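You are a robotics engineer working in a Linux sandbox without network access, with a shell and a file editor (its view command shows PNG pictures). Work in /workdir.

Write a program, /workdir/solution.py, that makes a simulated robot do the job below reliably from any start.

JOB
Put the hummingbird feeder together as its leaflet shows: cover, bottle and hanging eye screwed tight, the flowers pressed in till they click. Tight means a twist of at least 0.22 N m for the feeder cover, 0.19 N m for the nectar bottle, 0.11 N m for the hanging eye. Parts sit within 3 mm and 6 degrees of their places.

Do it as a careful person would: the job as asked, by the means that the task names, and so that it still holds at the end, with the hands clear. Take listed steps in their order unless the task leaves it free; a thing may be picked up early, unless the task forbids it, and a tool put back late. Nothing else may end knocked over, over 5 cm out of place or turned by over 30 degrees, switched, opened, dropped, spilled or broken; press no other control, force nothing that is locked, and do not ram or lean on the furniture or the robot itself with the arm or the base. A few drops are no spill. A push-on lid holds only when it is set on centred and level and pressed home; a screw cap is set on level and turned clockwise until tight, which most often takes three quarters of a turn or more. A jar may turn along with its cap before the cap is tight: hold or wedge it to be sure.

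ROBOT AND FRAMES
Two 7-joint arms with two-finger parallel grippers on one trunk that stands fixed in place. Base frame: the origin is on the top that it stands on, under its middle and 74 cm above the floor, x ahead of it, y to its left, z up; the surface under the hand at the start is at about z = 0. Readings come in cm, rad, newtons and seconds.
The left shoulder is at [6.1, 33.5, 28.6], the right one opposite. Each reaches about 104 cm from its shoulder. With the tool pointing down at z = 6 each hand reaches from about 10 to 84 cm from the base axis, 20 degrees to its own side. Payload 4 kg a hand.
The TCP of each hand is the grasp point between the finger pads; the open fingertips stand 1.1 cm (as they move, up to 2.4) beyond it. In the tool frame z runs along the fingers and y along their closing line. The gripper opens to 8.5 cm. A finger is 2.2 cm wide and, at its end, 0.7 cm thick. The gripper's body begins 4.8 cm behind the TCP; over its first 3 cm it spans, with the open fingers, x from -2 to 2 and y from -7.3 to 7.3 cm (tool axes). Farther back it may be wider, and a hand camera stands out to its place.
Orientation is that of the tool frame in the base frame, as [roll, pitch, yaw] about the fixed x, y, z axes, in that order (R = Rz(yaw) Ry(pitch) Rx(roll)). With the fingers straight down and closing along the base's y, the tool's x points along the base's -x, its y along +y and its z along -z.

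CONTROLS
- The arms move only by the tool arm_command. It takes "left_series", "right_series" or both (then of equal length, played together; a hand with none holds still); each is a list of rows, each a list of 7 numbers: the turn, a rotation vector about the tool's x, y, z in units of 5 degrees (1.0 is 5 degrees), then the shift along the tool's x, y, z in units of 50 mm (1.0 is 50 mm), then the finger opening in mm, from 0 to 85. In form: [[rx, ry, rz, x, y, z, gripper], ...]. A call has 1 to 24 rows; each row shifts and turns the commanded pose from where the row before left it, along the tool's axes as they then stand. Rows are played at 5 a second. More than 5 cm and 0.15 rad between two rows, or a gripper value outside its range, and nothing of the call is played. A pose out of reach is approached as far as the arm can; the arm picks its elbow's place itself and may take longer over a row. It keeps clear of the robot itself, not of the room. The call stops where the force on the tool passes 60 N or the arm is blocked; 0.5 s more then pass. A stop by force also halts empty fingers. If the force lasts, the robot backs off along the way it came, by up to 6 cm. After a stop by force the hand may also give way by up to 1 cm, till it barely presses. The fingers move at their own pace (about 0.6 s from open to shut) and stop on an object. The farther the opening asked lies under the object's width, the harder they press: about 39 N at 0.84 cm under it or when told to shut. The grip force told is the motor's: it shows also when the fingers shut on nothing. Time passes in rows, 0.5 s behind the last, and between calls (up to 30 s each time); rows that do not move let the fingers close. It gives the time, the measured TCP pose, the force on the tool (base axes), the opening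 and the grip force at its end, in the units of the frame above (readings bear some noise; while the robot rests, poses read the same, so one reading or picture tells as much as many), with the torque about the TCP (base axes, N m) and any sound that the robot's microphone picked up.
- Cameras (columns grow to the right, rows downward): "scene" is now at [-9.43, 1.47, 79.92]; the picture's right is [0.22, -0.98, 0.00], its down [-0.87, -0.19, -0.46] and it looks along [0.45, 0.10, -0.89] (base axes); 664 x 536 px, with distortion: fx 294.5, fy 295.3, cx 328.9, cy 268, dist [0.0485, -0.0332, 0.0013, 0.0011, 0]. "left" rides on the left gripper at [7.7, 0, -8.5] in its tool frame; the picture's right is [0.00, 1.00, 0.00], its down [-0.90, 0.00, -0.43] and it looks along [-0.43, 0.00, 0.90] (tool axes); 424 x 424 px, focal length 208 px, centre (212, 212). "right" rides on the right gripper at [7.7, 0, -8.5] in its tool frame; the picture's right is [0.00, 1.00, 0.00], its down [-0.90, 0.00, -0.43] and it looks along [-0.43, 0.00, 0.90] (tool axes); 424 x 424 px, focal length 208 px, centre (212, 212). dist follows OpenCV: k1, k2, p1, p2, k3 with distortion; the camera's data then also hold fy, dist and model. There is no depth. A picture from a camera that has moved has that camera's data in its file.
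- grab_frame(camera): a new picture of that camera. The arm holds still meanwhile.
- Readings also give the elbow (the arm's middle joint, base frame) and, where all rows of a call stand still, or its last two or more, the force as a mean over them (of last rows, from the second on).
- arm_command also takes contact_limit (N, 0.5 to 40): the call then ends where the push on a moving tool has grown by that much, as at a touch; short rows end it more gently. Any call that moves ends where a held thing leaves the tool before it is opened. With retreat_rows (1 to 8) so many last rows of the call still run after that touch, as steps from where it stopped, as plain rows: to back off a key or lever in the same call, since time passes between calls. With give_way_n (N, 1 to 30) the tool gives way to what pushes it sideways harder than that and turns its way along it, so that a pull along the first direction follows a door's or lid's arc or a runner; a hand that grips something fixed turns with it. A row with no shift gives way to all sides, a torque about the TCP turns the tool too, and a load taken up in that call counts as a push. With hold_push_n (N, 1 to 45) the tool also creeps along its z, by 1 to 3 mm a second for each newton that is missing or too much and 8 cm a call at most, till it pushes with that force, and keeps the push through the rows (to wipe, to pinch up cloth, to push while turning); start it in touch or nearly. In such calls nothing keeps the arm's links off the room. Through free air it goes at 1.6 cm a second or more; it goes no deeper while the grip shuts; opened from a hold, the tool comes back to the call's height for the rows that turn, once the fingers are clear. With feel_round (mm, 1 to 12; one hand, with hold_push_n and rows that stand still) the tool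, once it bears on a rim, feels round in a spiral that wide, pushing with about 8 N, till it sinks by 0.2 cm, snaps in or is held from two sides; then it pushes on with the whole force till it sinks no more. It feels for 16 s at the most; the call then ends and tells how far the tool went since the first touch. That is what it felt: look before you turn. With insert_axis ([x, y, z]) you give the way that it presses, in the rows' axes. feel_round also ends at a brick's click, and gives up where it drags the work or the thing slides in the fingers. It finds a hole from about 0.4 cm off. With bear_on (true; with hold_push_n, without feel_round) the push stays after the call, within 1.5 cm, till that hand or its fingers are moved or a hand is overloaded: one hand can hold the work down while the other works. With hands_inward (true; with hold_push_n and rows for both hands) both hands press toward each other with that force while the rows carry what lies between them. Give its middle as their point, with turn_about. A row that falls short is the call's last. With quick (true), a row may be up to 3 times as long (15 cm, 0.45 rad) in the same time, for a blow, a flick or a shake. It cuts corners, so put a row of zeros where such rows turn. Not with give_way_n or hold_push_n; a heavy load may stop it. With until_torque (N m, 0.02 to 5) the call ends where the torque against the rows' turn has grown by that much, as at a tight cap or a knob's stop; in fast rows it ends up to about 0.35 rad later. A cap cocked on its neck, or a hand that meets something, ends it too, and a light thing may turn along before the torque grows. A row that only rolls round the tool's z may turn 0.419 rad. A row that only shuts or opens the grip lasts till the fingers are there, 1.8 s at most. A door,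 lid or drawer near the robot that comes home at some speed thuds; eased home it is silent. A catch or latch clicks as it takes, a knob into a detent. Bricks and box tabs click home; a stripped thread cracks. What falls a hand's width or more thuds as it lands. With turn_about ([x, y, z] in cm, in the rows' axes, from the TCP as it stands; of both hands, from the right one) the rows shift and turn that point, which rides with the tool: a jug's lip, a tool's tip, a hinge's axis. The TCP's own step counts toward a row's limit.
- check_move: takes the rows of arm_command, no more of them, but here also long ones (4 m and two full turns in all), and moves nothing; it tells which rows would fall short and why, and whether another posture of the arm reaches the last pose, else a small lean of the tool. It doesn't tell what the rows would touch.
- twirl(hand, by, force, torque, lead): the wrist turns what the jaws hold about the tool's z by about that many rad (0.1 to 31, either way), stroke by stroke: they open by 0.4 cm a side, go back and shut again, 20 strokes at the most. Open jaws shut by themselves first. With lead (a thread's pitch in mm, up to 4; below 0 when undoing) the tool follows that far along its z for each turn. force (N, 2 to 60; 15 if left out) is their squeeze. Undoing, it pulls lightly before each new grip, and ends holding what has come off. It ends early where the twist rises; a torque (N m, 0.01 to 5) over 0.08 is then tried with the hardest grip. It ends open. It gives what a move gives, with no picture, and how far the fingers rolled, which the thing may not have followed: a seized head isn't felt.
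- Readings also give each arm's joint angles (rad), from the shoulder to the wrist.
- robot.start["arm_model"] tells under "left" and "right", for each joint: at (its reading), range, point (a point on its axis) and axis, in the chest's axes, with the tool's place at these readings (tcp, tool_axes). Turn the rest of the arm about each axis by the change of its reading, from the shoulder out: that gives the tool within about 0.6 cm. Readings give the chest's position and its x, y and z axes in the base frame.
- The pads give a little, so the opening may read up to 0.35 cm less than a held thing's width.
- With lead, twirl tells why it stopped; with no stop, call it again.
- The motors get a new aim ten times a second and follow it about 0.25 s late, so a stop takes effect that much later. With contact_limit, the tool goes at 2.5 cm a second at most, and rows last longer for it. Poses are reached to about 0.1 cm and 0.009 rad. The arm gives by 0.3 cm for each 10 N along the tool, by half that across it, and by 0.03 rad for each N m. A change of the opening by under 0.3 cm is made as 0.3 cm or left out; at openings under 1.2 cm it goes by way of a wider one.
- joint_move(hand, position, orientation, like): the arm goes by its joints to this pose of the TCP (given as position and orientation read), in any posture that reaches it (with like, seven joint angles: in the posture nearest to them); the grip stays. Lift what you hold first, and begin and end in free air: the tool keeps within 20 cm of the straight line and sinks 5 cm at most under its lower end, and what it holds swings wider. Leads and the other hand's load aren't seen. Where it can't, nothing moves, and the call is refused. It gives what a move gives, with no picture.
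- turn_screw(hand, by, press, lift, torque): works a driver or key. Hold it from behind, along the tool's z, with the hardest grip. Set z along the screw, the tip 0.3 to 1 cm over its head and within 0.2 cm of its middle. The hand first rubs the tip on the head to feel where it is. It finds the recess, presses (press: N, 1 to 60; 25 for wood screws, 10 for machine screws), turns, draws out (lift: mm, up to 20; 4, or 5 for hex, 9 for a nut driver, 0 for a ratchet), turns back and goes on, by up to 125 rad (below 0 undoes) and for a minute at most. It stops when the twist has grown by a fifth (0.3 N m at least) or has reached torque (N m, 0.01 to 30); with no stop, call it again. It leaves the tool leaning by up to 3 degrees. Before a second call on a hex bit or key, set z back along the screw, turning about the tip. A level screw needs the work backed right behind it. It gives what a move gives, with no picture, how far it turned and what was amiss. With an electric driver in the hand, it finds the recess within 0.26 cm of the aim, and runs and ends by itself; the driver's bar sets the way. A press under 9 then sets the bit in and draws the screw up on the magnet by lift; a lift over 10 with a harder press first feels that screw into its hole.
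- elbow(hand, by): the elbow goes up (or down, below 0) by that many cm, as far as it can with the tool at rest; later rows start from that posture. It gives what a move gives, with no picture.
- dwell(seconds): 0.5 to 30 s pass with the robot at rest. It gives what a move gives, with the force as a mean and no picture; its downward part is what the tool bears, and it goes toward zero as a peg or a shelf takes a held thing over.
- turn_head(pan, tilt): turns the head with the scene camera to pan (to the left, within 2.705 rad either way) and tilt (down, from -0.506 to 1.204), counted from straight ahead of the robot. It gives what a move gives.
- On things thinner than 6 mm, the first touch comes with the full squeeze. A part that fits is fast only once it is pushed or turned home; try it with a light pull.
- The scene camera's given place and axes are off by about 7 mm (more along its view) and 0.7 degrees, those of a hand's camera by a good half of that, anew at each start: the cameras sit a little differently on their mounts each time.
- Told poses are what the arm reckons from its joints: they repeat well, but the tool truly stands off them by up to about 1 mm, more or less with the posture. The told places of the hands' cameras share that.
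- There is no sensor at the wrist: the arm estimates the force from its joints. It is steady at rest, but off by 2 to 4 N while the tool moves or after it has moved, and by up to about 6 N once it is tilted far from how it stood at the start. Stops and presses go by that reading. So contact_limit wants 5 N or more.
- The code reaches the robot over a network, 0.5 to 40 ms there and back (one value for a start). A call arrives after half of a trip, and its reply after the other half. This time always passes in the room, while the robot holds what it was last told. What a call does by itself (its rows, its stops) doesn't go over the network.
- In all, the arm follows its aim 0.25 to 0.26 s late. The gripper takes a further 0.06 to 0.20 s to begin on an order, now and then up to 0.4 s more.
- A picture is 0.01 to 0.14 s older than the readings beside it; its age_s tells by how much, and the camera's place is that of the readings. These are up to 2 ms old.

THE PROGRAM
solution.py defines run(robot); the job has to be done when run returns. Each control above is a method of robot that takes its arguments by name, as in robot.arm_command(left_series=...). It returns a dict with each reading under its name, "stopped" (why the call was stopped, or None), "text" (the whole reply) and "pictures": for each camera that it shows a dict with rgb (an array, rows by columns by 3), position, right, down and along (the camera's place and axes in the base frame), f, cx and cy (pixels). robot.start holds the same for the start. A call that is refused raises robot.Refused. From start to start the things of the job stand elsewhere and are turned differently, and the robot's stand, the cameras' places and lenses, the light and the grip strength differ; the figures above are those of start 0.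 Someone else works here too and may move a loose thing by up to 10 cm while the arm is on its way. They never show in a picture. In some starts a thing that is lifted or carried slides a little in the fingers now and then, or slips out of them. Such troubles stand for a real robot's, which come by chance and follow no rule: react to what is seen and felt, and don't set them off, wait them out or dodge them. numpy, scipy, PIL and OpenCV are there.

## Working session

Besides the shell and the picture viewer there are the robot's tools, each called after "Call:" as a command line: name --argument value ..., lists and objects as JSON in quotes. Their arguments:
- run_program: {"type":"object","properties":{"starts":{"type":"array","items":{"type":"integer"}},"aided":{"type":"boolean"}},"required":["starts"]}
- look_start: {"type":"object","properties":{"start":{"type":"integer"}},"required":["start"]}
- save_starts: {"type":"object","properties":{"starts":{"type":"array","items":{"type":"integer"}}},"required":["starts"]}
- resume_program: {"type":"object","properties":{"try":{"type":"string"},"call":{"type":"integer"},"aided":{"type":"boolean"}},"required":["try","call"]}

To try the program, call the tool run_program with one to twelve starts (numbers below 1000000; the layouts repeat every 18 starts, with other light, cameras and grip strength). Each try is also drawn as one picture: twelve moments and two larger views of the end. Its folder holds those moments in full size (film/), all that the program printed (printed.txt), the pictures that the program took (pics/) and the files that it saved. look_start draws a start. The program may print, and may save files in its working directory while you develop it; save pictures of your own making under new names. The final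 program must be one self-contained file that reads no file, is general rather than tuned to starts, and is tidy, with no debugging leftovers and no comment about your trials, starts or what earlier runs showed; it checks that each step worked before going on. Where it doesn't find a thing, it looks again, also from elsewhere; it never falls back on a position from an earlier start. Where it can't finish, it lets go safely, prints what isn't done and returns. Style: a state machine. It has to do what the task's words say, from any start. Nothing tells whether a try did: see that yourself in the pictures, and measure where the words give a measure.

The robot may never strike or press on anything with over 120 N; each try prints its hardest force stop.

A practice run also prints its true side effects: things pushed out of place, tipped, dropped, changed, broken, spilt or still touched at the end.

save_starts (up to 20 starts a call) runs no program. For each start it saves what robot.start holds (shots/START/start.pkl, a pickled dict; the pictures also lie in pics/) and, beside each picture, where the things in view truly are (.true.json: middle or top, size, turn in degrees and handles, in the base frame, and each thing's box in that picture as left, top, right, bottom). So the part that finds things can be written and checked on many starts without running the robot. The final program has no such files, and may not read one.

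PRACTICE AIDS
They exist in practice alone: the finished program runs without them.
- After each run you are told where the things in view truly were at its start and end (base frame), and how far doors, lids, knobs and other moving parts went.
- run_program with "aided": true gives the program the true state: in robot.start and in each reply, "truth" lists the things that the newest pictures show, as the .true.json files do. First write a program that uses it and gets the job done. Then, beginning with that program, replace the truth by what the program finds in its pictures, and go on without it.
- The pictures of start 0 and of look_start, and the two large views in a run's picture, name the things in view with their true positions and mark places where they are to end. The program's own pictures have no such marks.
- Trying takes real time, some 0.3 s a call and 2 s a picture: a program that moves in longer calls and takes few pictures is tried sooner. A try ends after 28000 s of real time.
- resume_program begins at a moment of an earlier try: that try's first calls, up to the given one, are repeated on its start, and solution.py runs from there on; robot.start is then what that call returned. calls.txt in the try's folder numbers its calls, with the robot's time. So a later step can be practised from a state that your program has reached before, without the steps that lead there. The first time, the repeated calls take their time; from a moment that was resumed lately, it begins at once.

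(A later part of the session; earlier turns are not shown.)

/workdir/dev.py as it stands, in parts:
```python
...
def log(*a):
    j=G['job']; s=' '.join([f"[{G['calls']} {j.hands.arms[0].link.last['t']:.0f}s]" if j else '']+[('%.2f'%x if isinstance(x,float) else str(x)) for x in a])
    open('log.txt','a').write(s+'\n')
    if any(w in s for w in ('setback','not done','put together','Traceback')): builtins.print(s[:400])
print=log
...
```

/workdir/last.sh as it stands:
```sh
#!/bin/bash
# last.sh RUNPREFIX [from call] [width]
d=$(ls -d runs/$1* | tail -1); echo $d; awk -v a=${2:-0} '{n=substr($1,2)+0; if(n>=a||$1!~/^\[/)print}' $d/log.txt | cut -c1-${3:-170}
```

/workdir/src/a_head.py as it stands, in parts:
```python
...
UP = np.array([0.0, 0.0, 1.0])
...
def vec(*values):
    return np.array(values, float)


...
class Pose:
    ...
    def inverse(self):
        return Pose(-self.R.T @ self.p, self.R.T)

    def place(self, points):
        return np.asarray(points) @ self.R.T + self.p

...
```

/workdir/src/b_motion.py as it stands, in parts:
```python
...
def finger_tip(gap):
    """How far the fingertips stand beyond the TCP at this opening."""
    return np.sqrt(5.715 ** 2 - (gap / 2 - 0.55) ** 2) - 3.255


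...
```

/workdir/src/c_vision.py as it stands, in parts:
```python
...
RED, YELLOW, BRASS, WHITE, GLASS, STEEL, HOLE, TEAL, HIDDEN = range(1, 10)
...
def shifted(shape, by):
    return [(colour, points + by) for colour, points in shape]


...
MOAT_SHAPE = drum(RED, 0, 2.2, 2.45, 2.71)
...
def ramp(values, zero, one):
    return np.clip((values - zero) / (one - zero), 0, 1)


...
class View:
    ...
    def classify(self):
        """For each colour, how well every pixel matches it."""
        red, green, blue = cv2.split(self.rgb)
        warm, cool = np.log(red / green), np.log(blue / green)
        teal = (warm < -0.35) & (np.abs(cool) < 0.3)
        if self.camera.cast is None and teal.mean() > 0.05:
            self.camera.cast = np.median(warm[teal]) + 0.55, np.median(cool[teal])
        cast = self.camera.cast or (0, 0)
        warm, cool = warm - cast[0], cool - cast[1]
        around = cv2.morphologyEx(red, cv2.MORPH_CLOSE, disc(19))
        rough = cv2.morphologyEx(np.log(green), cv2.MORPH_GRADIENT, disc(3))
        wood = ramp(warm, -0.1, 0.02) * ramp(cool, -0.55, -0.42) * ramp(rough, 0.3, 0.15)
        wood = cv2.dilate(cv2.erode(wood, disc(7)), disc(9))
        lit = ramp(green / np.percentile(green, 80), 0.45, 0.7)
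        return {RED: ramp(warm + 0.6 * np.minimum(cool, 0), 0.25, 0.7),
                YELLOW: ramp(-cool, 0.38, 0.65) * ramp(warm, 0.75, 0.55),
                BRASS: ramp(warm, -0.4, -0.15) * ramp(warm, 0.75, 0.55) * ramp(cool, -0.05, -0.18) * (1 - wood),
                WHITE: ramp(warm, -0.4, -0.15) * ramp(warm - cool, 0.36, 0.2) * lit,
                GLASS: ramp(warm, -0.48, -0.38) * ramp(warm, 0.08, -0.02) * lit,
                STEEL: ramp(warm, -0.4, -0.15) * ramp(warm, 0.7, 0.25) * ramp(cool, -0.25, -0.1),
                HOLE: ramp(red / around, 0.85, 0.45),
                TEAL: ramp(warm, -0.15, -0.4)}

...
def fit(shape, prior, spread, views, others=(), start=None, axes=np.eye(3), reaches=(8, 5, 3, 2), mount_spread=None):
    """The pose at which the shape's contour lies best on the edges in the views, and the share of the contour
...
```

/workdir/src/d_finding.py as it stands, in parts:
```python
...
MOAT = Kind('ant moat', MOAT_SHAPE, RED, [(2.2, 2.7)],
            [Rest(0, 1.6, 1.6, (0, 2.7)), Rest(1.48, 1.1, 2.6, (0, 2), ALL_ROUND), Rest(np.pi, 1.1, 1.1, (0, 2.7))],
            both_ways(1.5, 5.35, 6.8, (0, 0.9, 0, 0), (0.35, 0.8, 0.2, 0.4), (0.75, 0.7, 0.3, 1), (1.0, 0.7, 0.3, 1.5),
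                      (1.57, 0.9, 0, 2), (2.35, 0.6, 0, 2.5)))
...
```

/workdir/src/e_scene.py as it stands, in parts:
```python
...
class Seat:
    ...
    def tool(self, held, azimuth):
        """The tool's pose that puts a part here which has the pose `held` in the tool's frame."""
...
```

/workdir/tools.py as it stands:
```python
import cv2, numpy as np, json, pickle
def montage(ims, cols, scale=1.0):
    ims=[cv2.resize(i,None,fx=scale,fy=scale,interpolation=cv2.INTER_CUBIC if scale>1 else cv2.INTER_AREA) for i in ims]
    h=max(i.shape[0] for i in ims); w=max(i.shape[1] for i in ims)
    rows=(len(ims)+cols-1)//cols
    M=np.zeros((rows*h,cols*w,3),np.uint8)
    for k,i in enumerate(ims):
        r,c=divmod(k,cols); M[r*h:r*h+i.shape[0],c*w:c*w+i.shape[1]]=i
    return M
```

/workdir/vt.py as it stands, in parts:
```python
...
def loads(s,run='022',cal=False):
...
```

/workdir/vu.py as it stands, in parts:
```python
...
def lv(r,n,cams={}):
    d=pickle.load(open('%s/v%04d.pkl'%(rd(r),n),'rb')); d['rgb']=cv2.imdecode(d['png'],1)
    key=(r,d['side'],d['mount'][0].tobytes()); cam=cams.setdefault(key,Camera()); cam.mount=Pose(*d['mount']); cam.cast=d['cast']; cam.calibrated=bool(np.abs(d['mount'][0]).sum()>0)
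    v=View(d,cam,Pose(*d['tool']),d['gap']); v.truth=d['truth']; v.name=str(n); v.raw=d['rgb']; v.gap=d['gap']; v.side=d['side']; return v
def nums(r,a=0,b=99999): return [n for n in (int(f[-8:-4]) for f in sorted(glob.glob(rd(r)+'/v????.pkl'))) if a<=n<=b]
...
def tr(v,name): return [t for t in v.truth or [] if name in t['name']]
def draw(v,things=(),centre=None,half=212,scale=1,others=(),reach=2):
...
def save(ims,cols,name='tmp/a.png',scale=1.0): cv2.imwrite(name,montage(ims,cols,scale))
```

Call:
run_program --starts '[4,0,1,8]' --aided true

```text
start 4: the program ran to its end; ended at 847 s after 498 calls; force stops 0; side effects: none; picture: runs/024_start4/film.png
truly, at the start (base frame, cm): perch ring middle [42.5, 29.5, 1.4], turned -90.0 degrees; ant moat middle [38.9, -17.2, 2.0], turned -90.0 degrees; feeder cover middle [20.6, -21.5, 2.6], turned -33.0 degrees; feeding flower middle [19.8, 23.3, 2.1], turned 99.0 degrees; feeding flower middle [25.6, -0.3, 2.1], turned 0.0 degrees; feeding flower middle [27.3, 36.7, 2.1], turned 55.0 degrees; feeding flower middle [25.6, 21.8, 2.1], turned -58.0 degrees; feeding flower middle [19.5, 38.3, 2.1], turned -89.0 degrees; nectar bottle middle [47.4, -24.0, 9.3], turned -90.0 degrees; hanging eye middle [47.6, -16.2, 1.6], turned -124.0 degrees; folded teal t-shirt middle [44.0, -41.3, 3.1], turned -89.0 degrees; nectar basin middle [31.4, 8.5, 2.6], turned -90.0 degrees; folded blue t-shirt middle [43.8, -41.0, 1.0], turned -91.0 degrees; teal board middle [35.9, 6.0, 1.3], turned -90.0 degrees; hummingbird feeder leaflet middle [63.3, 6.0, 13.3], turned -90.0 degrees; wooden tray middle [24.0, -38.0, 1.6], turned -90.0 degrees
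truly, at the end (base frame, cm): perch ring middle [31.5, 8.8, 2.0], turned 171.0 degrees; ant moat middle [30.6, 6.8, 20.5], turned -6.0 degrees; feeder cover middle [31.6, 8.8, 5.0], turned -38.0 degrees; feeding flower middle [31.7, 13.1, 4.7], turned 77.0 degrees; feeding flower middle [29.0, 5.4, 4.7], turned -11.0 degrees; feeding flower middle [34.0, 5.2, 4.7], turned 116.0 degrees; feeding flower middle [35.7, 10.0, 4.7], turned -74.0 degrees; feeding flower middle [27.6, 10.2, 4.7], turned -35.0 degrees; nectar bottle middle [31.6, 8.8, 13.1], turned 67.0 degrees; hanging eye middle [47.7, -16.2, 1.6], turned -124.0 degrees; dryer ball middle [24.7, 49.5, 3.2], turned -90.0 degrees; wash basket middle [36.9, 54.0, 2.8], turned -90.0 degrees; orange t-shirt middle [41.9, 53.2, 3.8], its own corners (two of the hem, then the upper outer ends) [[40.4, 51.2, 0.5], [41.2, 56.3, 0.6], [38.4, 61.6, 0.5], [47.0, 48.6, 0.5]], the middle of its top edge [41.5, 55.8, 7.4], 18% lying open; wooden tray middle [24.0, -38.0, 1.6], turned -90.0 degrees; folded teal t-shirt middle [44.0, -41.3, 3.1], turned -89.0 degrees; folded blue t-shirt middle [43.8, -41.0, 1.0], turned -91.0 degrees
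[116 250s] setback: no room to turn the feeder cover
[449 720s] setback: the ant moat does not sit in its place
[470 780s] setback: no arm gets to the part
[493 827s] setback: no arm gets to the part
[498 847s] not done: put the ant moat over the stud, set the hanging eye on, screw the hanging eye tight

start 0: the program ran to its end; ended at 649 s after 387 calls; force stops 0; side effects: none; picture: runs/024_start0/film.png
truly, at the start (base frame, cm): perch ring middle [42.5, 44.5, 1.4], turned -90.0 degrees; ant moat middle [47.3, -1.5, 2.0], turned 89.0 degrees; feeder cover middle [16.9, -7.0, 2.4], turned 166.0 degrees; feeding flower middle [22.2, 33.2, 2.1], turned -132.0 degrees; feeding flower middle [18.4, 26.5, 1.2], turned 133.0 degrees; feeding flower middle [25.8, 7.5, 2.1], turned -103.0 degrees; feeding flower middle [22.7, 38.8, 2.1], turned 60.0 degrees; nectar bottle middle [47.4, -9.0, 9.3], turned -90.0 degrees; hanging eye middle [33.9, 2.9, 1.6], turned 44.0 degrees; teal board middle [35.9, 21.0, 1.3], turned -90.0 degrees; nectar basin middle [31.4, 23.5, 2.6], turned -90.0 degrees; orange t-shirt middle [41.9, 68.2, 3.8], its own corners (two of the hem, then the upper outer ends) [[40.4, 66.2, 0.5], [41.2, 71.3, 0.6], [38.4, 76.6, 0.5], [47.0, 63.6, 0.5]], the middle of its top edge [41.5, 70.8, 7.4], 18% lying open; hummingbird feeder leaflet middle [63.3, 21.0, 13.3], turned -90.0 degrees; dryer ball middle [24.7, 64.5, 3.2], turned -90.0 degrees; wash basket middle [36.9, 69.0, 2.8], turned -90.0 degrees; folded teal t-shirt middle [44.0, -26.3, 3.1], turned -89.0 degrees
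truly, at the end (base frame, cm): perch ring middle [31.5, 23.3, 2.0], turned -121.0 degrees; ant moat middle [47.3, -1.5, 2.0], turned 89.0 degrees; feeder cover middle [31.5, 23.3, 5.0], turned -107.0 degrees; feeding flower middle [34.1, 19.9, 4.7], turned -121.0 degrees; feeding flower middle [29.1, 19.8, 4.7], turned 125.0 degrees; feeding flower middle [28.7, 38.5, 2.3], turned -143.0 degrees; feeding flower middle [35.6, 24.8, 4.7], turned -70.0 degrees; feeding flower middle [27.4, 24.6, 4.7], turned 86.0 degrees; nectar bottle middle [47.4, -9.0, 9.3], turned -90.0 degrees; hanging eye middle [33.9, 2.9, 1.6], turned 44.0 degrees; dryer ball middle [24.7, 64.5, 3.2], turned -90.0 degrees; orange t-shirt middle [41.9, 68.2, 3.8], its own corners (two of the hem, then the upper outer ends) [[40.4, 66.2, 0.5], [41.2, 71.3, 0.6], [38.4, 76.6, 0.5], [47.0, 63.6, 0.5]], the middle of its top edge [41.5, 70.8, 7.4], 18% lying open; wash basket middle [36.9, 69.0, 2.8], turned -90.0 degrees
[236 358s] setback: no flower is in sight
[339 515s] setback: the flower does not come into a useful grip
[383 636s] setback: the flower does not come into a useful grip
[387 649s] not done: press the flowers in, set the bottle in, screw the bottle tight, put the ant moat over the stud, set the hanging eye on, screw the hanging eye tight

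start 1: the program ran to its end; ended at 1029 s after 867 calls; force stops 0; side effects: none; picture: runs/024_start1/film.png
truly, at the start (base frame, cm): perch ring middle [42.5, 44.5, 1.4], turned -90.0 degrees; ant moat middle [35.9, 11.8, 2.0], turned -20.0 degrees; feeder cover middle [23.3, 2.8, 2.6], turned -172.0 degrees; feeding flower middle [27.9, 50.4, 2.1], turned -11.0 degrees; feeding flower middle [23.0, 47.8, 2.1], turned 141.0 degrees; feeding flower middle [16.7, 35.4, 1.2], turned -107.0 degrees; feeding flower middle [22.3, 39.4, 2.1], turned 149.0 degrees; feeding flower middle [25.6, 55.3, 2.1], turned 179.0 degrees; nectar bottle middle [58.4, -5.5, 2.8], turned 35.0 degrees; hanging eye middle [46.7, -1.9, 1.6], turned 162.0 degrees; orange t-shirt middle [41.9, 68.2, 3.8], its own corners (two of the hem, then the upper outer ends) [[40.4, 66.2, 0.5], [41.2, 71.3, 0.6], [38.4, 76.6, 0.5], [47.0, 63.6, 0.5]], the middle of its top edge [41.5, 70.8, 7.4], 18% lying open; nectar basin middle [31.4, 23.5, 2.6], turned -90.0 degrees; teal board middle [35.9, 21.0, 1.3], turned -90.0 degrees; hummingbird feeder leaflet middle [63.3, 21.0, 13.3], turned -90.0 degrees; dryer ball middle [24.7, 64.5, 3.2], turned -90.0 degrees; wash basket middle [36.9, 69.0, 2.8], turned -90.0 degrees
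truly, at the end (base frame, cm): perch ring middle [31.3, 23.5, 2.0], turned -121.0 degrees; ant moat middle [35.9, 11.7, 2.0], turned -19.0 degrees; feeder cover middle [31.3, 23.5, 5.0], turned 175.0 degrees; feeding flower middle [33.5, 19.8, 4.7], turned -66.0 degrees; feeding flower middle [35.5, 24.5, 4.7], turned 146.0 degrees; feeding flower middle [27.4, 25.2, 4.7], turned -106.0 degrees; feeding flower middle [28.7, 38.5, 2.3], turned 162.0 degrees; feeding flower middle [28.7, 48.6, 2.3], turned -170.0 degrees; nectar bottle middle [58.4, -5.5, 2.8], turned 35.0 degrees; hanging eye middle [46.7, -1.9, 1.6], turned 162.0 degrees; dryer ball middle [24.7, 64.5, 3.2], turned -90.0 degrees; orange t-shirt middle [41.9, 68.2, 3.8], its own corners (two of the hem, then the upper outer ends) [[40.4, 66.2, 0.5], [41.2, 71.3, 0.6], [38.4, 76.6, 0.5], [47.0, 63.6, 0.5]], the middle of its top edge [41.5, 70.8, 7.4], 18% lying open; wash basket middle [36.9, 69.0, 2.8], turned -90.0 degrees
[168 279s] setback: no way to put the flower down
[395 471s] setback: the flower does not go into its seat
[610 658s] setback: the flower does not go into its seat
[721 826s] setback: no way to put the flower down
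[849 1005s] setback: no way to put the flower down
[867 1030s] not done: press the flowers in, set the bottle in, screw the bottle tight, put the ant moat over the stud, set the hanging eye on, screw the hanging eye tight

start 8: the program ran to its end; ended at 775 s after 417 calls; force stops 0; side effects: none; picture: runs/024_start8/film.png
truly, at the start (base frame, cm): perch ring middle [42.5, 44.5, 1.4], turned -90.0 degrees; ant moat middle [34.2, 5.4, 2.0], turned 156.0 degrees; feeder cover middle [22.5, 1.5, 2.6], turned 87.0 degrees; feeding flower middle [21.6, 33.7, 2.1], turned -148.0 degrees; feeding flower middle [26.7, 48.4, 2.1], turned 32.0 degrees; feeding flower middle [17.8, 46.8, 1.2], turned -69.0 degrees; feeding flower middle [24.6, 54.0, 2.1], turned 62.0 degrees; feeding flower middle [17.1, 25.2, 1.2], turned -103.0 degrees; nectar bottle middle [47.4, -9.0, 9.3], turned -90.0 degrees; hanging eye middle [46.8, -1.0, 1.6], turned 71.0 degrees; teal board middle [35.9, 21.0, 1.3], turned -90.0 degrees; dryer ball middle [24.7, 64.5, 3.2], turned -90.0 degrees; nectar basin middle [31.4, 23.5, 2.6], turned -90.0 degrees; wash basket middle [36.9, 69.0, 2.8], turned -90.0 degrees; hummingbird feeder leaflet middle [63.3, 21.0, 13.3], turned -90.0 degrees; orange t-shirt middle [41.9, 68.2, 3.8], its own corners (two of the hem, then the upper outer ends) [[40.4, 66.2, 0.5], [41.2, 71.3, 0.6], [38.4, 76.6, 0.5], [47.0, 63.6, 0.5]], the middle of its top edge [41.5, 70.8, 7.4], 18% lying open
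truly, at the end (base frame, cm): perch ring middle [31.8, 24.0, 2.0], turned -178.0 degrees; ant moat middle [34.2, 5.4, 2.0], turned 156.0 degrees; feeder cover middle [31.8, 24.0, 5.0], turned 33.0 degrees; feeding flower middle [29.1, 20.7, 4.7], turned -149.0 degrees; feeding flower middle [36.0, 25.2, 4.7], turned 27.0 degrees; feeding flower middle [28.6, -4.5, 1.7], turned -55.0 degrees; feeding flower middle [28.7, 43.6, 2.3], turned 74.0 degrees; feeding flower middle [32.0, 28.3, 4.7], turned -101.0 degrees; nectar bottle middle [47.4, -9.0, 9.3], turned -90.0 degrees; hanging eye middle [46.8, -1.0, 1.6], turned 71.0 degrees; dryer ball middle [24.7, 64.5, 3.2], turned -90.0 degrees; orange t-shirt middle [41.9, 68.2, 3.8], its own corners (two of the hem, then the upper outer ends) [[40.4, 66.2, 0.5], [41.2, 71.3, 0.6], [38.4, 76.6, 0.5], [47.0, 63.6, 0.5]], the middle of its top edge [41.5, 70.8, 7.4], 18% lying open; wash basket middle [36.9, 69.0, 2.8], turned -90.0 degrees
truly, parts that move: press lever turns from -85 (shut) to 13 (open) degrees: -85 at the start, -85 to -85 on the way, -85 at the end
[123 225s] setback: no room to turn the feeder cover
[170 329s] setback: no room to turn the feeder cover
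[298 528s] setback: no flower is in sight
[339 619s] setback: no way to put the flower down
[412 758s] setback: the flower is not where it was
[417 775s] not done: press the flowers in, set the bottle in, screw the bottle tight, put the ant moat over the stud, set the hanging eye on, screw the hanging eye tight
```

```bash
cd /workdir; ./last.sh 024_start4 96 150 | grep -v -e 'held flower' -e 'seen flower' -e 'stock' -e ' gap 2' | awk 'NR<16 || NR>50' | head -90; sed -n '104,116p' runs/024_start4/trace.txt | cut -c1-220
```

```text
runs/024_start4
[97 199s] step: screw the cover tight
[102 230s]   plan right feeder cover tilt 0.00 h 2.60 cost 0.26 tool z [ 0. -0. -1.] to
[104 231s]   seen feeder [31.27  8.48  2.6 ] lean 1 ERR [-0.13 -0.02 -0.  ] t0 moved 0.11 score 0.71
[104 231s]   on feeder cover [31.34  8.49  5.48] lean 1 ERR [-0.06 -0.01 -0.02] t0 share 0.87
[113 241s]   gap 4.16
[114 248s]    push 11  rows 14 d [-0.02  0.12 -0.37] F [-2.3  0.2  9.5] Tz 0.12 
[116 250s] setback: no room to turn the feeder cover
[116 250s] step: recover
[118 252s] step: look the table over
[140 300s] step: screw the cover tight
[145 330s]   plan right feeder cover tilt 0.00 h 2.60 cost 0.26 tool z [-0.01  0.   -1.  ] to
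[147 331s]   seen feeder [31.24  8.5   2.32] lean 2 ERR [-0.06 -0.1  -0.28] t0 moved 0.29 score 0.72
[147 331s]   on feeder cover [31.34  8.5   5.14] lean 1 ERR [ 0.04 -0.1  -0.06] t0 share 0.91
[155 339s]   gap 4.20
[294 496s]   seen bottle [ 47.39 -24.04   9.24] lean 0 ERR [-0.01 -0.04 -0.06] t0 moved 0.10 score 0.78
[296 498s]   seen bottle [ 47.38 -24.05   9.21] lean 0 ERR [-0.02 -0.05 -0.09] t0 moved 0.05 score 0.69
[304 506s]   gap 5.75
[306 507s]   held bottle [ 47.37 -23.98  13.25] lean 1 ERR [-0.03  0.02 -0.15] t0 change [0.19 0.01 0.1 ] 1.2 deg
[308 510s]   held bottle [39.42  8.6  20.14] lean 0 ERR [ 0.02  0.   -0.26] t1 change [-0.02 -0.04  0.07] 0.2 deg
[308 510s]   seen feeder [31.18  8.47  2.6 ] lean 0 ERR [-0.12 -0.03 -0.  ] t0 moved 0.09 score 0.63
[310 512s]   held bottle [31.3   8.31 16.68] lean 0 ERR [ 0.   -0.09 -0.22] t1 change [0.03 0.01 0.01] 0.3 deg
[317 519s]   lowered [-0.17] at [ 0.06 -0.09 -0.17] tool z [ 0.02 -0.02 -1.  ]
[319 522s] step: screw the bottle tight
[321 523s]   plan right nectar bottle tilt 0.00 h 12.65 cost 0.02 tool z [-0.01  0.   -1.  ] to
[323 524s]   seen feeder [31.15  8.45  2.59] lean 0 ERR [-0.15 -0.05 -0.01] t0 moved 0.03 score 0.61
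[323 524s]   on feeder bottle [31.23  8.47 13.62] lean 1 ERR [-0.07 -0.03 -0.18] t0 share 0.94
[333 534s]   gap 5.71
[340 543s]    push 9  rows 9 d [ 0.02 -0.05 -0.4 ] F [ 2.8 -0.5  9.7] Tz 0.09 
[346 568s]    push 9  rows 19 d [-0.01  0.04 -0.3 ] F [0.3 1.5 8.6] Tz 0.14 
[352 593s]    push 9  rows 19 d [ 0.03  0.08 -0.27] F [-2.6 -0.2  9. ] Tz 0.09 
[359 610s]    push 9  rows 20 d [ 0.11 -0.11 -0.08] F [-1.8  2.   0.8] Tz -0.20 stopped in row 7 (right hand):
[360 611s]    push 9  rows 1 d [-0.01  0.   -0.01] F [-1.6  0.3  5.5] Tz 0.41 
[365 617s]    push 9  rows 20 d [ 0.18  0.02 -0.03] F [-0.8  0.   1.3] Tz -0.01 stopped in row 1 (right hand):
[366 618s]    push 9  rows 1 d [-0.24  0.11 -0.01] F [-1.5 -0.4  5. ] Tz 0.60 
[369 621s]   turned 2.53
[372 631s]   seen feeder [31.48  8.72  2.6 ] lean 0 ERR [-0.12 -0.08 -0.  ] t0 moved 0.39 score 0.54
[372 631s] step: put the ant moat over the stud
[378 651s]   plan left ant moat tilt 0.00 h 1.50 cost 0.25 tool z [ 0. -0. -1.] to feeder
[378 651s]   seen moat [ 38.89 -17.26   2.  ] lean 0 ERR [-0.01 -0.06 -0.  ] t0 moved 0.18 score 0.87
[380 652s]   seen moat [ 38.88 -17.26   1.99] lean 0 ERR [-0.02 -0.06 -0.01] t0 moved 0.01 score 0.61
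[384 657s]   gap 5.17
[386 658s]   held moat [ 39.28 -17.18   5.45] lean 4 ERR [ 0.28  0.02 -0.75] t0 change [-0.39 -0.02  0.71] 3.2 deg
[389 664s]   held moat [31.49  4.76 27.  ] lean 1 ERR [ 0.19  0.06 -0.7 ] t4 change [ 0.03  0.05 -0.01] 0.7 deg
[389 664s]   seen feeder [31.65  8.7   2.6 ] lean 0 ERR [ 0.05 -0.1   0.  ] t0 moved 0.13 score 0.49
[391 665s]   held moat [31.78  8.85 24.23] lean 1 ERR [ 0.38  0.25 -0.67] t4 change [-0.18  0.15 -0.02] 1.7 deg
[445 717s]   lowered [2.77, 2.76, 2.76, 2.75, 2.78, 2.75, 2.76, 2.74] at [0.23 0.05 2.74] tool z [-0.05 -0.06 -1.  ]
[449 720s]   seen feeder [31.66  8.73  2.61] lean 0 ERR [ 0.06 -0.07  0.01] t0 moved 0.08 score 0.42
[449 720s]   on feeder moat [31.7   8.74 19.1 ] lean 0 ERR [ 1.1   1.94 -1.4 ] t89 share 0.08
[449 720s] setback: the ant moat does not sit in its place
[449 720s] step: recover
[451 723s] step: look the table over
[470 780s] step: put the ant moat over the stud
[470 780s] setback: no arm gets to the part
[470 780s] step: recover
[472 787s] step: look the table over
[493 827s] step: put the ant moat over the stud
[493 827s] setback: no arm gets to the part
[498 847s] not done: put the ant moat over the stud, set the hanging eye on, screw the hanging eye tight
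[498 847s] cpu 92.31
137 298.6 arm_c l n8 sum [  0.29   0.23  -0.07  13.22 -21.52  -6.48] g85 {} p[34.98 22.92 29.01] o[-3.14  0.45 -2.54] F[0.5 0.6 1.7] T[-0.14  0.34  0.02] gap 8.53 
139 300.1 arm_c l n4 sum [-0.19 25.61 -0.01 -3.21 -2.2   0.93] g85 {} p[39.05 22.99 29.1 ] o[-3.14 -0.   -2.55] F[ 0.8 -0.4 -1.1] T[ 0.02 -0.07  0.08] gap 8.53 
141 314.3 arm_c l n24 sum [   0.28   -0.01 -183.    -15.87   -6.58   -1.57] g85 {} p[35.77 45.09 30.74] o[ 3.14 -0.    0.65] F[ 1.9 -0.8 -0.9] T[ 0.12  0.2  -0.03] gap 8.53 
142 319.0 arm_c l n21 sum [   0.09   -0.04 -160.12   13.94   -5.75   -1.35] g85 {} p[22.85 58.02 31.93] o[ 3.14  0.   -2.84] F[ 1.5 -0.4 -1.1] T[0.1  0.19 0.  ] gap 8.53 
143 324.7 arm_c r n24 sum [   0.64   -0.56 -183.94  -26.99  -13.3     8.96] g60 {} p[ 46.08 -31.69  23.15] o[-3.14 -0.01 -0.23] F[-2.2  0.8  1.7] T[-0.15 -0.3   0.09] gap 6.05 
144 329.6 arm_c r n22 sum [   1.06    0.02 -168.61   28.42  -21.1     8.54] g60 {} p[34.58  7.05 14.94] o[ 3.14 -0.01  2.71] F[-1.6  2.3  1.5] T[-0.25 -0.35  0.08] gap 6.05 
146 330.8 arm_c r n3 sum [ 0.16  0.1   0.17  3.51 -0.11  4.41] g60 {} p[31.37  8.47 10.57] o[ 3.14 -0.01  2.71] F[-0.8  2.3  1.2] T[-0.28 -0.07  0.2 ] gap 6.05 
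148 331.7 arm_c r n1 sum [ 0.62  0.52  0.08 -0.04  0.05  0.33] g60 {} p[31.37  8.49 10.24] o[-3.13 -0.01  2.71] F[-1.3  3.  -0.3] T[-0.41 -0.15  0.17] gap 6.05 
149 333.8 arm_c r n8 sum [-0.19  0.06 -0.21 -0.04  0.04  2.8 ] g60 {'contact_limit': 8} p[31.43  8.48  7.4 ] o[-3.13 -0.01  2.71] F[0.1 2.9 0.5] T[-0.46  0.04  0.2 ] gap 6.05 
150 334.5 arm_c r n1 sum [-0.19  0.06 -0.21  0.06 -0.   -0.03] g60 {} p[31.35  8.47  7.43] o[-3.14 -0.02  2.71] F[-0.2  2.7  0.8] T[-0.36  0.05  0.14] gap 6.05 
151 335.3 arm_c r n1 sum [ 0.32 -0.17  0.31 -0.01  0.04 -0.01] g60 {} p[31.4   8.56  7.51] o[-3.13 -0.02  2.71] F[-0.2  2.2  0.2] T[-0.33 -0.04  0.14] gap 6.05 
152 336.0 arm_c r n1 sum [-0.13  0.   -0.14 -0.   -0.04  0.05] g60 {} p[31.32  8.53  7.39] o[-3.13 -0.02  2.71] F[0.  2.  0.8] T[-0.26  0.    0.18] gap 6.05 
153 336.7 arm_c r n1 sum [-0.1   0.   -0.1  -0.03 -0.   -0.02] g60 {} p[31.39  8.45  7.45] o[-3.14 -0.02  2.71] F[0.4 1.7 0.6] T[-0.25  0.1   0.12] gap 6.05 
```

```bash
cd /workdir; cat > tr.sh <<'EOF'
#!/bin/bash
d=$(ls -d runs/$1* | tail -1); awk -v a=$2 -v b=$3 '$1>=a&&$1<=b' $d/trace.txt | tr -s ' ' | cut -c1-${4:-200}
EOF
chmod +x tr.sh; cat > u2.py <<'EOF'
from vu import *
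r='024_start4'; ims=[]
for n in (380,386,389,391):
    v=lv(r,n); t=tr(v,'moat')[0]; print(t['centre'],t['size'] if 'size' in t else '',v.tool.inverse().place(t['centre']),v.gap)
    P=Pose(vec(*t['centre'])-UP*1.1,np.eye(3)); ims.append(draw(v,[(MOAT_SHAPE,P)],P.p+UP,110,2))
save(ims,4)
EOF
python3 u2.py
```

```text
[38.9, -17.2, 2.0] [5.4, 5.4, 2.2] [-0.13  0.02  4.33] 6.85
[39.0, -17.2, 6.2] [5.4, 5.4, 2.2] [-0.06  0.02  1.51] 5.17
[31.3, 4.7, 27.7] [5.4, 5.4, 2.2] [-0.06  0.01  1.57] 5.17
[31.4, 8.6, 24.9] [5.4, 5.4, 2.2] [-0.01 -0.02  1.59] 5.17
```

View /workdir/tmp/a.png

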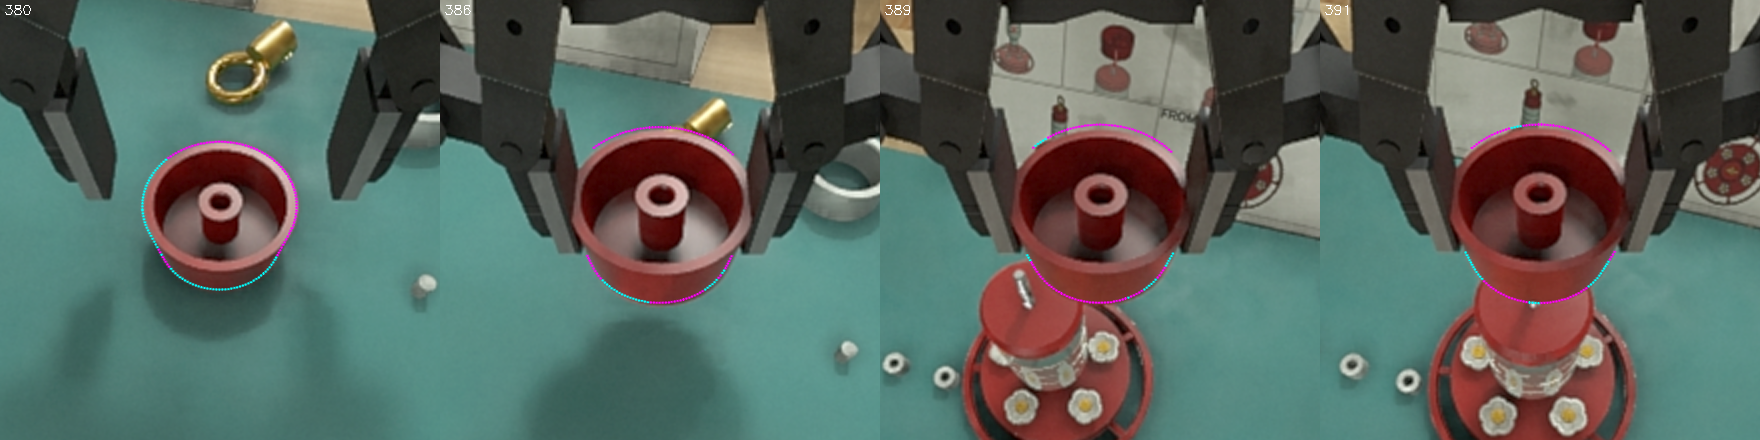

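```bash
cd /workdir; cat > u2.py <<'EOF'
from vu import *
r='024_start4'; ims=[]
v=lv(r,386); g=MOAT.grasps[0]; held=g.tool(0).inverse(); print(held.p, held.place(UP*1.1))
pinch = Pose(held.inverse().place([-g.aside, 0, finger_tip(g.width) - g.depth]), np.eye(3))
shape, prior = shifted(MOAT.shape, -pinch.p), v.tool @ held @ pinch
spin = 0.005 + 0.15 * np.abs(held.axis)
a,sa=fit(shape, prior, [0.15, 0.03, 0.07, spin[0], .015, spin[2]], [v], [], axes=v.tool.R, reaches=(7, 4, 3, 2))
b,sb=fit(shape, prior, [0.4, 0.05, 0.4, spin[0], .2, spin[2]], [v], [], axes=v.tool.R, reaches=(22, 14, 8, 5, 3, 2))
for P,s in ((prior,0),(a,sa),(b,sb)):
    print(v.tool.inverse().place(P.p),np.degrees(P.lean),s); ims.append(draw(v,[(shape,P)],prior.p,65,3.4))
im=cv2.cvtColor((v.colours[RED]*255).astype(np.uint8),cv2.COLOR_GRAY2RGB); v.raw=im; ims.append(draw(v,[],prior.p,65,3.4))
save(ims,4)
EOF
python3 u2.py
```

```text
[0.   0.   2.65] [0.   0.   1.55]
[ 0.   -0.    1.15] 0.388988516951117 0
[ 0.01 -0.01  1.21] 0.2687512518376403 0.43965517241379304
[-0.31 -0.02  1.87] 3.7667538329040373 0.925
```

View /workdir/tmp/a.png

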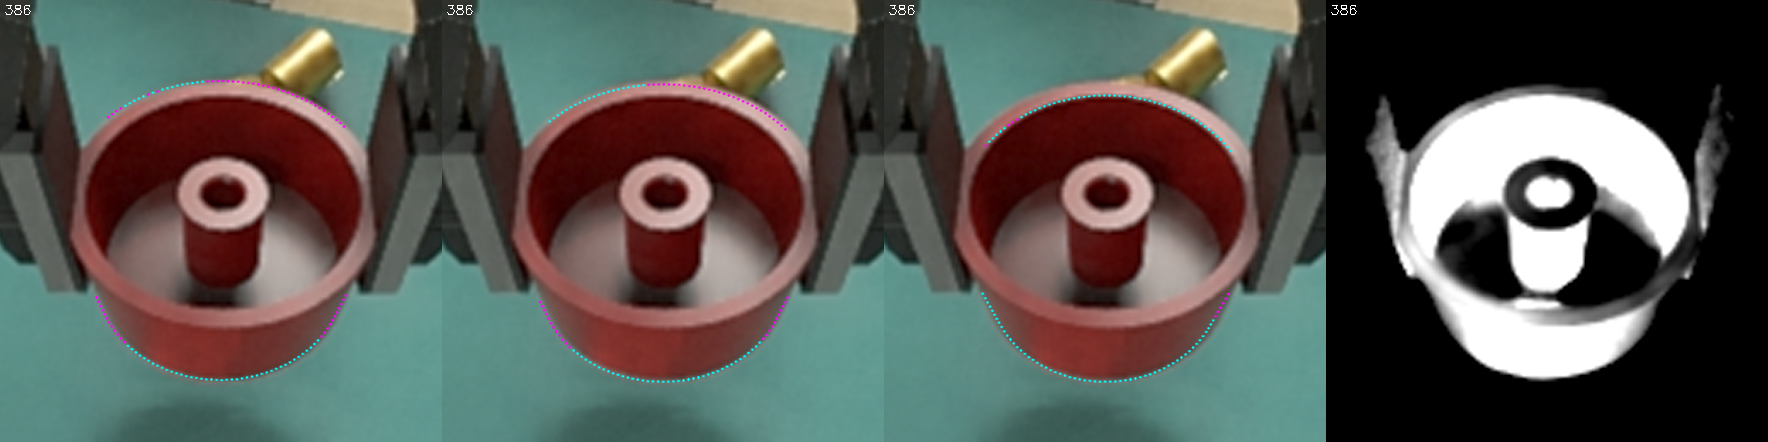

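```bash
cd /workdir; cat > u3.py <<'EOF'
from vu import *
import vt
ims=[]
def red2(v):
    red, green, blue = cv2.split(v.rgb); warm, cool = np.log(red / green)-v.camera.cast[0], np.log(blue / green)-v.camera.cast[1]
    return ramp(warm+1.2*np.minimum(cool,0),.06,.24)
V=[lv('024_start4',386),lv('024_start4',391),lv('024_start4',323),lv('024_start0',nums('024_start0')[3]),lv('024_start1',nums('024_start1')[6]),lv('024_start8',nums('024_start8')[6])]
for s in (2,3,5,7,10,17):
    W,_=vt.loads(s,cal=True); V.append(W[3 if s%2 else 8])
for v in V:
    a=v.raw[:,:,::-1].copy(); m=np.dstack([v.colours[RED],v.colours[RED],red2(v)])*255
    ims.append(np.vstack([a,m.astype(np.uint8)]))
save(ims,6,scale=.68)
EOF
python3 u3.py
```

```text
(no output)
```

View /workdir/tmp/a.png

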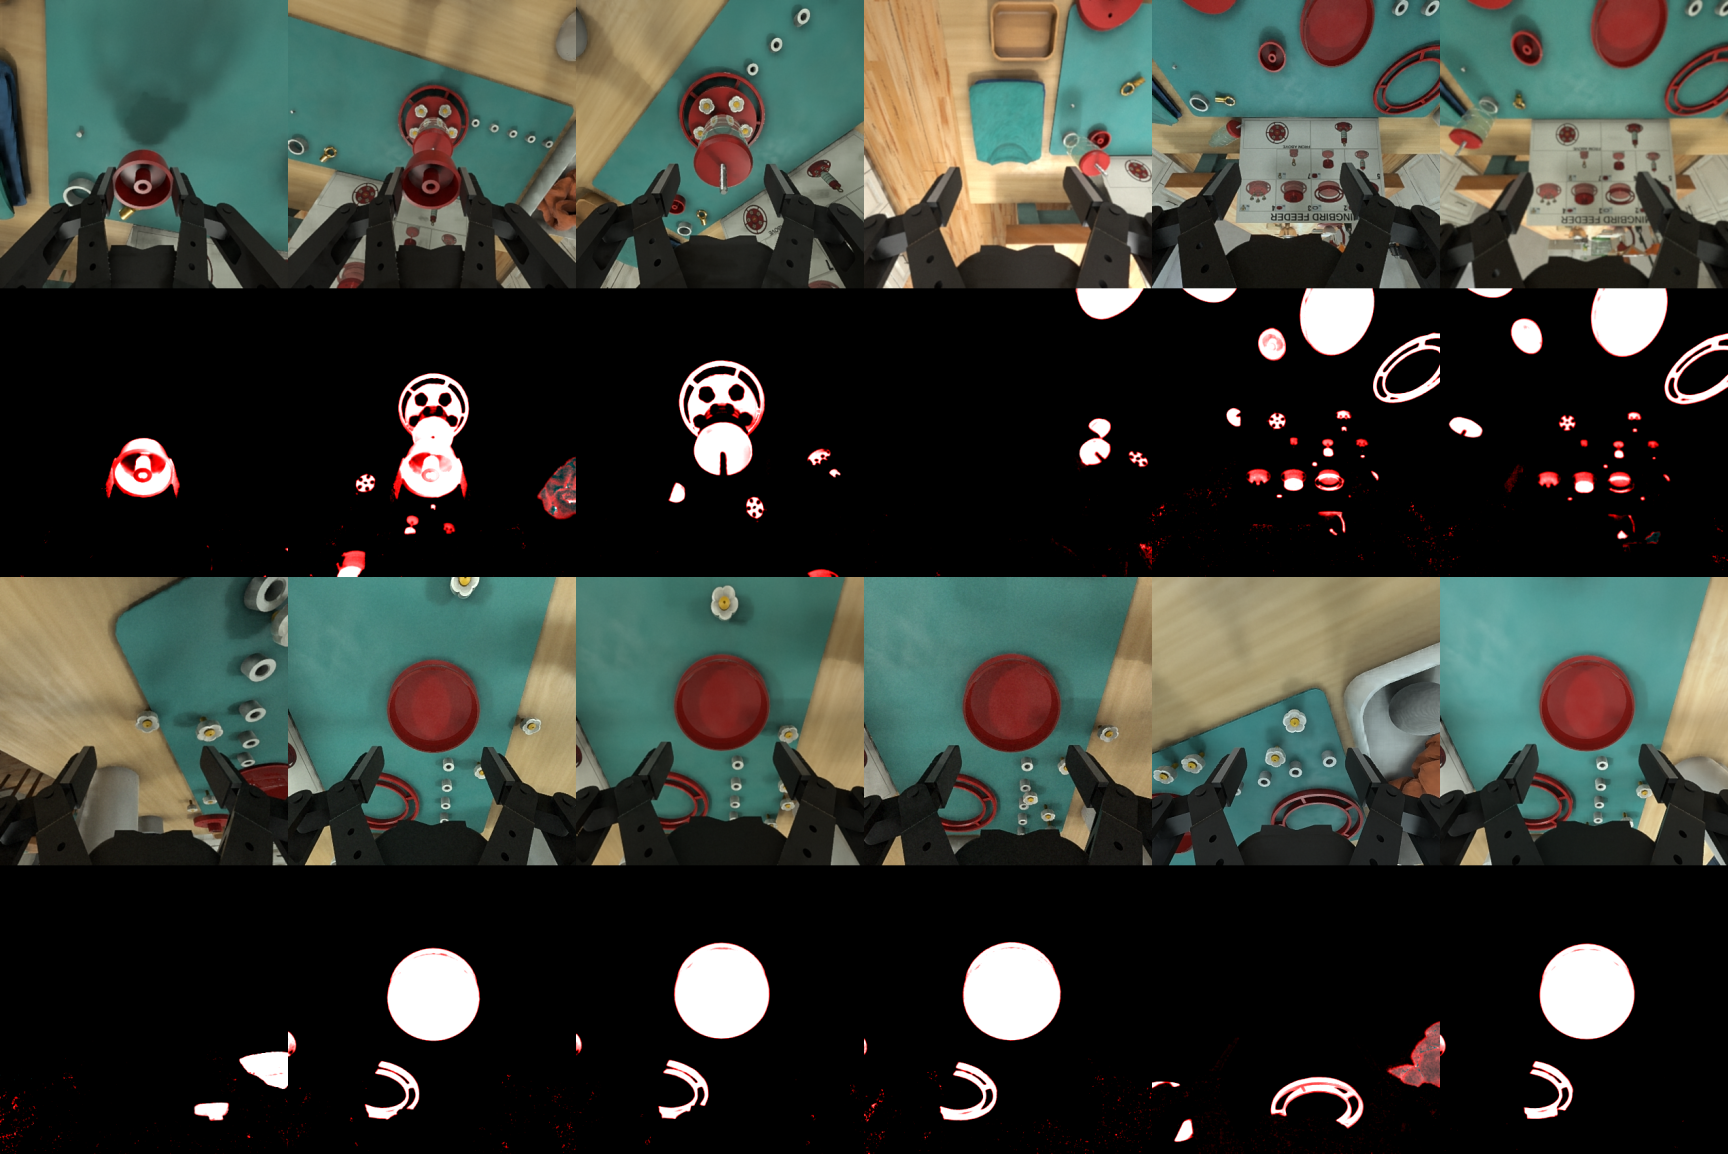

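```bash
cd /workdir; cat > ed.py <<'EOF'
A,B,C,D,E,F,G=['src/'+x for x in 'a_head.py b_motion.py c_vision.py d_finding.py e_scene.py f_hands.py g_job.py'.split()]
def sub(f,a,b,n=1):
    s=open(f).read(); assert s.count(a)>=1,(f,a); assert n==0 or s.count(a)==n,(f,a,s.count(a)); open(f,'w').write(s.replace(a,b))
def cut(f,a,b,new):
    s=open(f).read(); i=s.index(a); j=s.index(b,i) if b else len(s); open(f,'w').write(s[:i]+new+s[j:])
EOF
python3 - <<'EOF'
from ed import *
sub(C,"RED: ramp(warm + 0.6 * np.minimum(cool, 0), 0.25, 0.7),","RED: 0.75 * ramp(rosy, 0.06, 0.24) + 0.25 * ramp(rosy, 0.25, 0.7),")
sub(C,"        around = cv2.morph","        rosy = warm + 1.2 * np.minimum(cool, 0)\n        around = cv2.morph")
EOF
python3 u2.py; ./last.sh 024_start0 100 150 | grep -v -e ' gap 2' -e 'heard' | awk '/stock/ && !/flower/{next}1' | sed -n '1,200p' | grep -v 'held flower' | cut -c1-140 | tail -62
```

```text
[0.   0.   2.65] [0.   0.   1.55]
[ 0.   -0.    1.15] 0.388988516951117 0
[ 0.   -0.03  1.16] 0.5344184124653182 1.0
[-0.02 -0.04  1.21] 1.2679094384313574 1.0
[206 324s]   pressed [0.28] at [-0.05  0.1   0.16] tool z [-0.27  0.15 -0.95]
[208 327s] step: press the flowers in
[210 330s]   plan right flower tilt 0.00 h 1.98 cost 0.31 tool z [ 0. -0. -1.] to feeder
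[210 330s]   seen flower [25.74  7.45  2.1 ] lean 0 ERR [-0.06 -0.05  0.  ] t0 moved 0.09 score 0.59
[212 332s]   seen flower [25.73  7.45  2.1 ] lean 0 ERR [-0.07 -0.05 -0.  ] t0 moved 0.02 score 0.58
[225 345s]   seen feeder [31.39 23.21  2.57] lean 0 ERR [-0.11 -0.09 -0.03] t0 moved 0.07 score 0.64
[232 353s]    push 16  rows 10 d [-0.02  0.04 -0.12] F [-3.7 -5.3 15.7] Tz -0.05 
[233 354s]   pressed [0.2] at [-0.04  0.08  0.09] tool z [-0. -0. -1.]
[236 358s] step: press the flowers in
[236 358s] setback: no flower is in sight
[236 358s] step: recover
[238 360s] step: look the table over
[259 401s]   stock flower [17.16 43.93  1.19] lean 0 ERR [ 0.16 -0.07 -0.01] t0 0.46
[259 401s] step: press the flowers in
[265 436s]   plan right flower tilt 0.30 h 1.98 cost 0.75 tool z [-0.11  0.28 -0.96] to sleeve
[265 436s]   seen flower [16.97 43.85  2.12] lean 1 ERR [-0.03 -0.15  0.92] t0 moved 0.98 score 0.61
[267 437s]   seen flower [16.92 43.95  1.18] lean 0 ERR [-0.08 -0.05 -0.02] t0 moved 0.96 score 0.57
[280 450s]   seen sleeve [28.68 38.56  1.55] lean 0 moved 0.25 score 0.81
[289 458s]   lowered [0.35] at [-0.01  0.06  0.35] tool z [-0.06  0.3  -0.95]
[293 464s]   plan right flower tilt 0.30 h 1.98 cost 0.31 tool z [-0.09  0.27 -0.96] to sleeve
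[293 464s]   seen flower [28.77 38.41  3.07] lean 1 ERR [-0.03 -0.19  0.77] t0 moved 0.58 score 0.62
[295 466s]   seen flower [28.77 38.47  2.1 ] lean 0 ERR [-0.03 -0.13 -0.2 ] t0 moved 1.00 score 0.53
[308 477s]   seen sleeve [28.67 38.57  1.55] lean 0 moved 0.02 score 0.73
[321 489s]   lowered [0.65, 0.5] at [-0.05  0.02  0.5 ] tool z [-0.08  0.28 -0.96]
[325 496s]   plan right flower tilt 0.30 h 1.98 cost 0.31 tool z [ 0.01  0.31 -0.95] to sleeve
[325 496s]   seen flower [28.63 38.42  3.08] lean 0 ERR [-0.07 -0.08  0.78] t0 moved 0.46 score 0.60
[327 497s]   seen flower [28.69 38.5   2.09] lean 0 ERR [-0.01  0.   -0.21] t0 moved 1.01 score 0.54
[329 501s]   plan right flower tilt 0.30 h 1.98 cost 0.30 tool z [ 0.03  0.29 -0.96] to sleeve
[329 501s]   seen flower [28.64 38.43  3.14] lean 0 ERR [-0.06 -0.07  0.84] t0 moved 1.07 score 0.63
[331 504s]   plan right flower tilt 0.30 h 1.98 cost 0.31 tool z [ 0.    0.29 -0.96] to sleeve
[331 504s]   seen flower [28.63 38.41  3.14] lean 1 ERR [-0.07 -0.09  0.84] t0 moved 0.02 score 0.65
[333 505s]   seen flower [28.68 38.46  2.1 ] lean 0 ERR [-0.02 -0.04 -0.2 ] t0 moved 1.06 score 0.55
[335 510s]   plan right flower tilt 0.30 h 1.98 cost 0.31 tool z [ 0.03  0.29 -0.96] to sleeve
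[335 510s]   seen flower [28.64 38.41  3.14] lean 0 ERR [-0.06 -0.09  0.84] t0 moved 1.05 score 0.64
[337 514s]   plan right flower tilt 0.30 h 1.98 cost 0.31 tool z [ 0.09  0.27 -0.96] to sleeve
[337 514s]   seen flower [28.73 38.43  3.15] lean 0 ERR [ 0.03 -0.07  0.85] t0 moved 0.11 score 0.62
[339 515s]   seen flower [28.73 38.5   2.1 ] lean 0 ERR [ 0.03  0.   -0.2 ] t0 moved 1.07 score 0.54
[339 515s] setback: the flower does not come into a useful grip
[339 515s] step: recover
[341 517s] step: look the table over
[359 563s]   stock flower [28.75 38.39  2.11] lean 0 ERR [ 0.05 -0.11 -0.19] t0 0.73
[359 563s] step: press the flowers in
[365 608s]   plan right flower tilt 0.30 h 1.98 cost 0.59 tool z [-0.08  0.28 -0.96] to sleeve
[365 608s]   seen flower [28.73 38.4   3.17] lean 1 ERR [ 0.03 -0.1   0.87] t0 moved 1.09 score 0.63
[367 612s]   plan right flower tilt 0.30 h 1.98 cost 0.31 tool z [ 0.    0.29 -0.96] to sleeve
[367 612s]   seen flower [28.65 38.4   3.08] lean 1 ERR [-0.05 -0.1   0.78] t0 moved 0.13 score 0.59
[369 613s]   seen flower [28.68 38.47  2.1 ] lean 0 ERR [-0.02 -0.03 -0.2 ] t0 moved 1.01 score 0.54
[371 618s]   plan right flower tilt 0.30 h 1.98 cost 0.31 tool z [ 0.04  0.29 -0.96] to sleeve
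[371 618s]   seen flower [28.68 38.5   3.22] lean 0 ERR [-0.02 -0.    0.92] t0 moved 1.14 score 0.64
[373 621s]   plan right flower tilt 0.30 h 1.98 cost 0.31 tool z [ 0.07  0.28 -0.96] to sleeve
[373 621s]   seen flower [28.64 38.47  3.15] lean 1 ERR [-0.06 -0.03  0.85] t0 moved 0.09 score 0.62
[375 623s]   seen flower [28.67 38.5   2.11] lean 0 ERR [-0.03 -0.   -0.19] t0 moved 1.07 score 0.56
[377 627s]   plan right flower tilt 0.30 h 1.98 cost 0.30 tool z [ 0.07  0.29 -0.96] to sleeve
[377 627s]   seen flower [28.63 38.43  3.1 ] lean 1 ERR [-0.07 -0.07  0.8 ] t0 moved 1.02 score 0.62
[379 631s]   plan right flower tilt 0.30 h 1.98 cost 0.31 tool z [ 0.12  0.26 -0.96] to sleeve
[379 631s]   seen flower [28.67 38.45  3.11] lean 1 ERR [-0.03 -0.05  0.81] t0 moved 0.05 score 0.61
[381 632s]   seen flower [28.69 38.49  2.1 ] lean 0 ERR [-0.01 -0.01 -0.2 ] t0 moved 1.04 score 0.54
[383 636s]   plan right flower tilt 0.30 h 1.98 cost 0.31 tool z [ 0.1   0.28 -0.96] to sleeve
[383 636s]   seen flower [28.65 38.45  3.13] lean 1 ERR [-0.05 -0.05  0.83] t0 moved 1.04 score 0.63
[383 636s] setback: the flower does not come into a useful grip
[387 649s] not done: press the flowers in, set the bottle in, screw the bottle tight, put the ant moat over the stud, set the hanging eye on
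[387 649s] cpu 109.16
```

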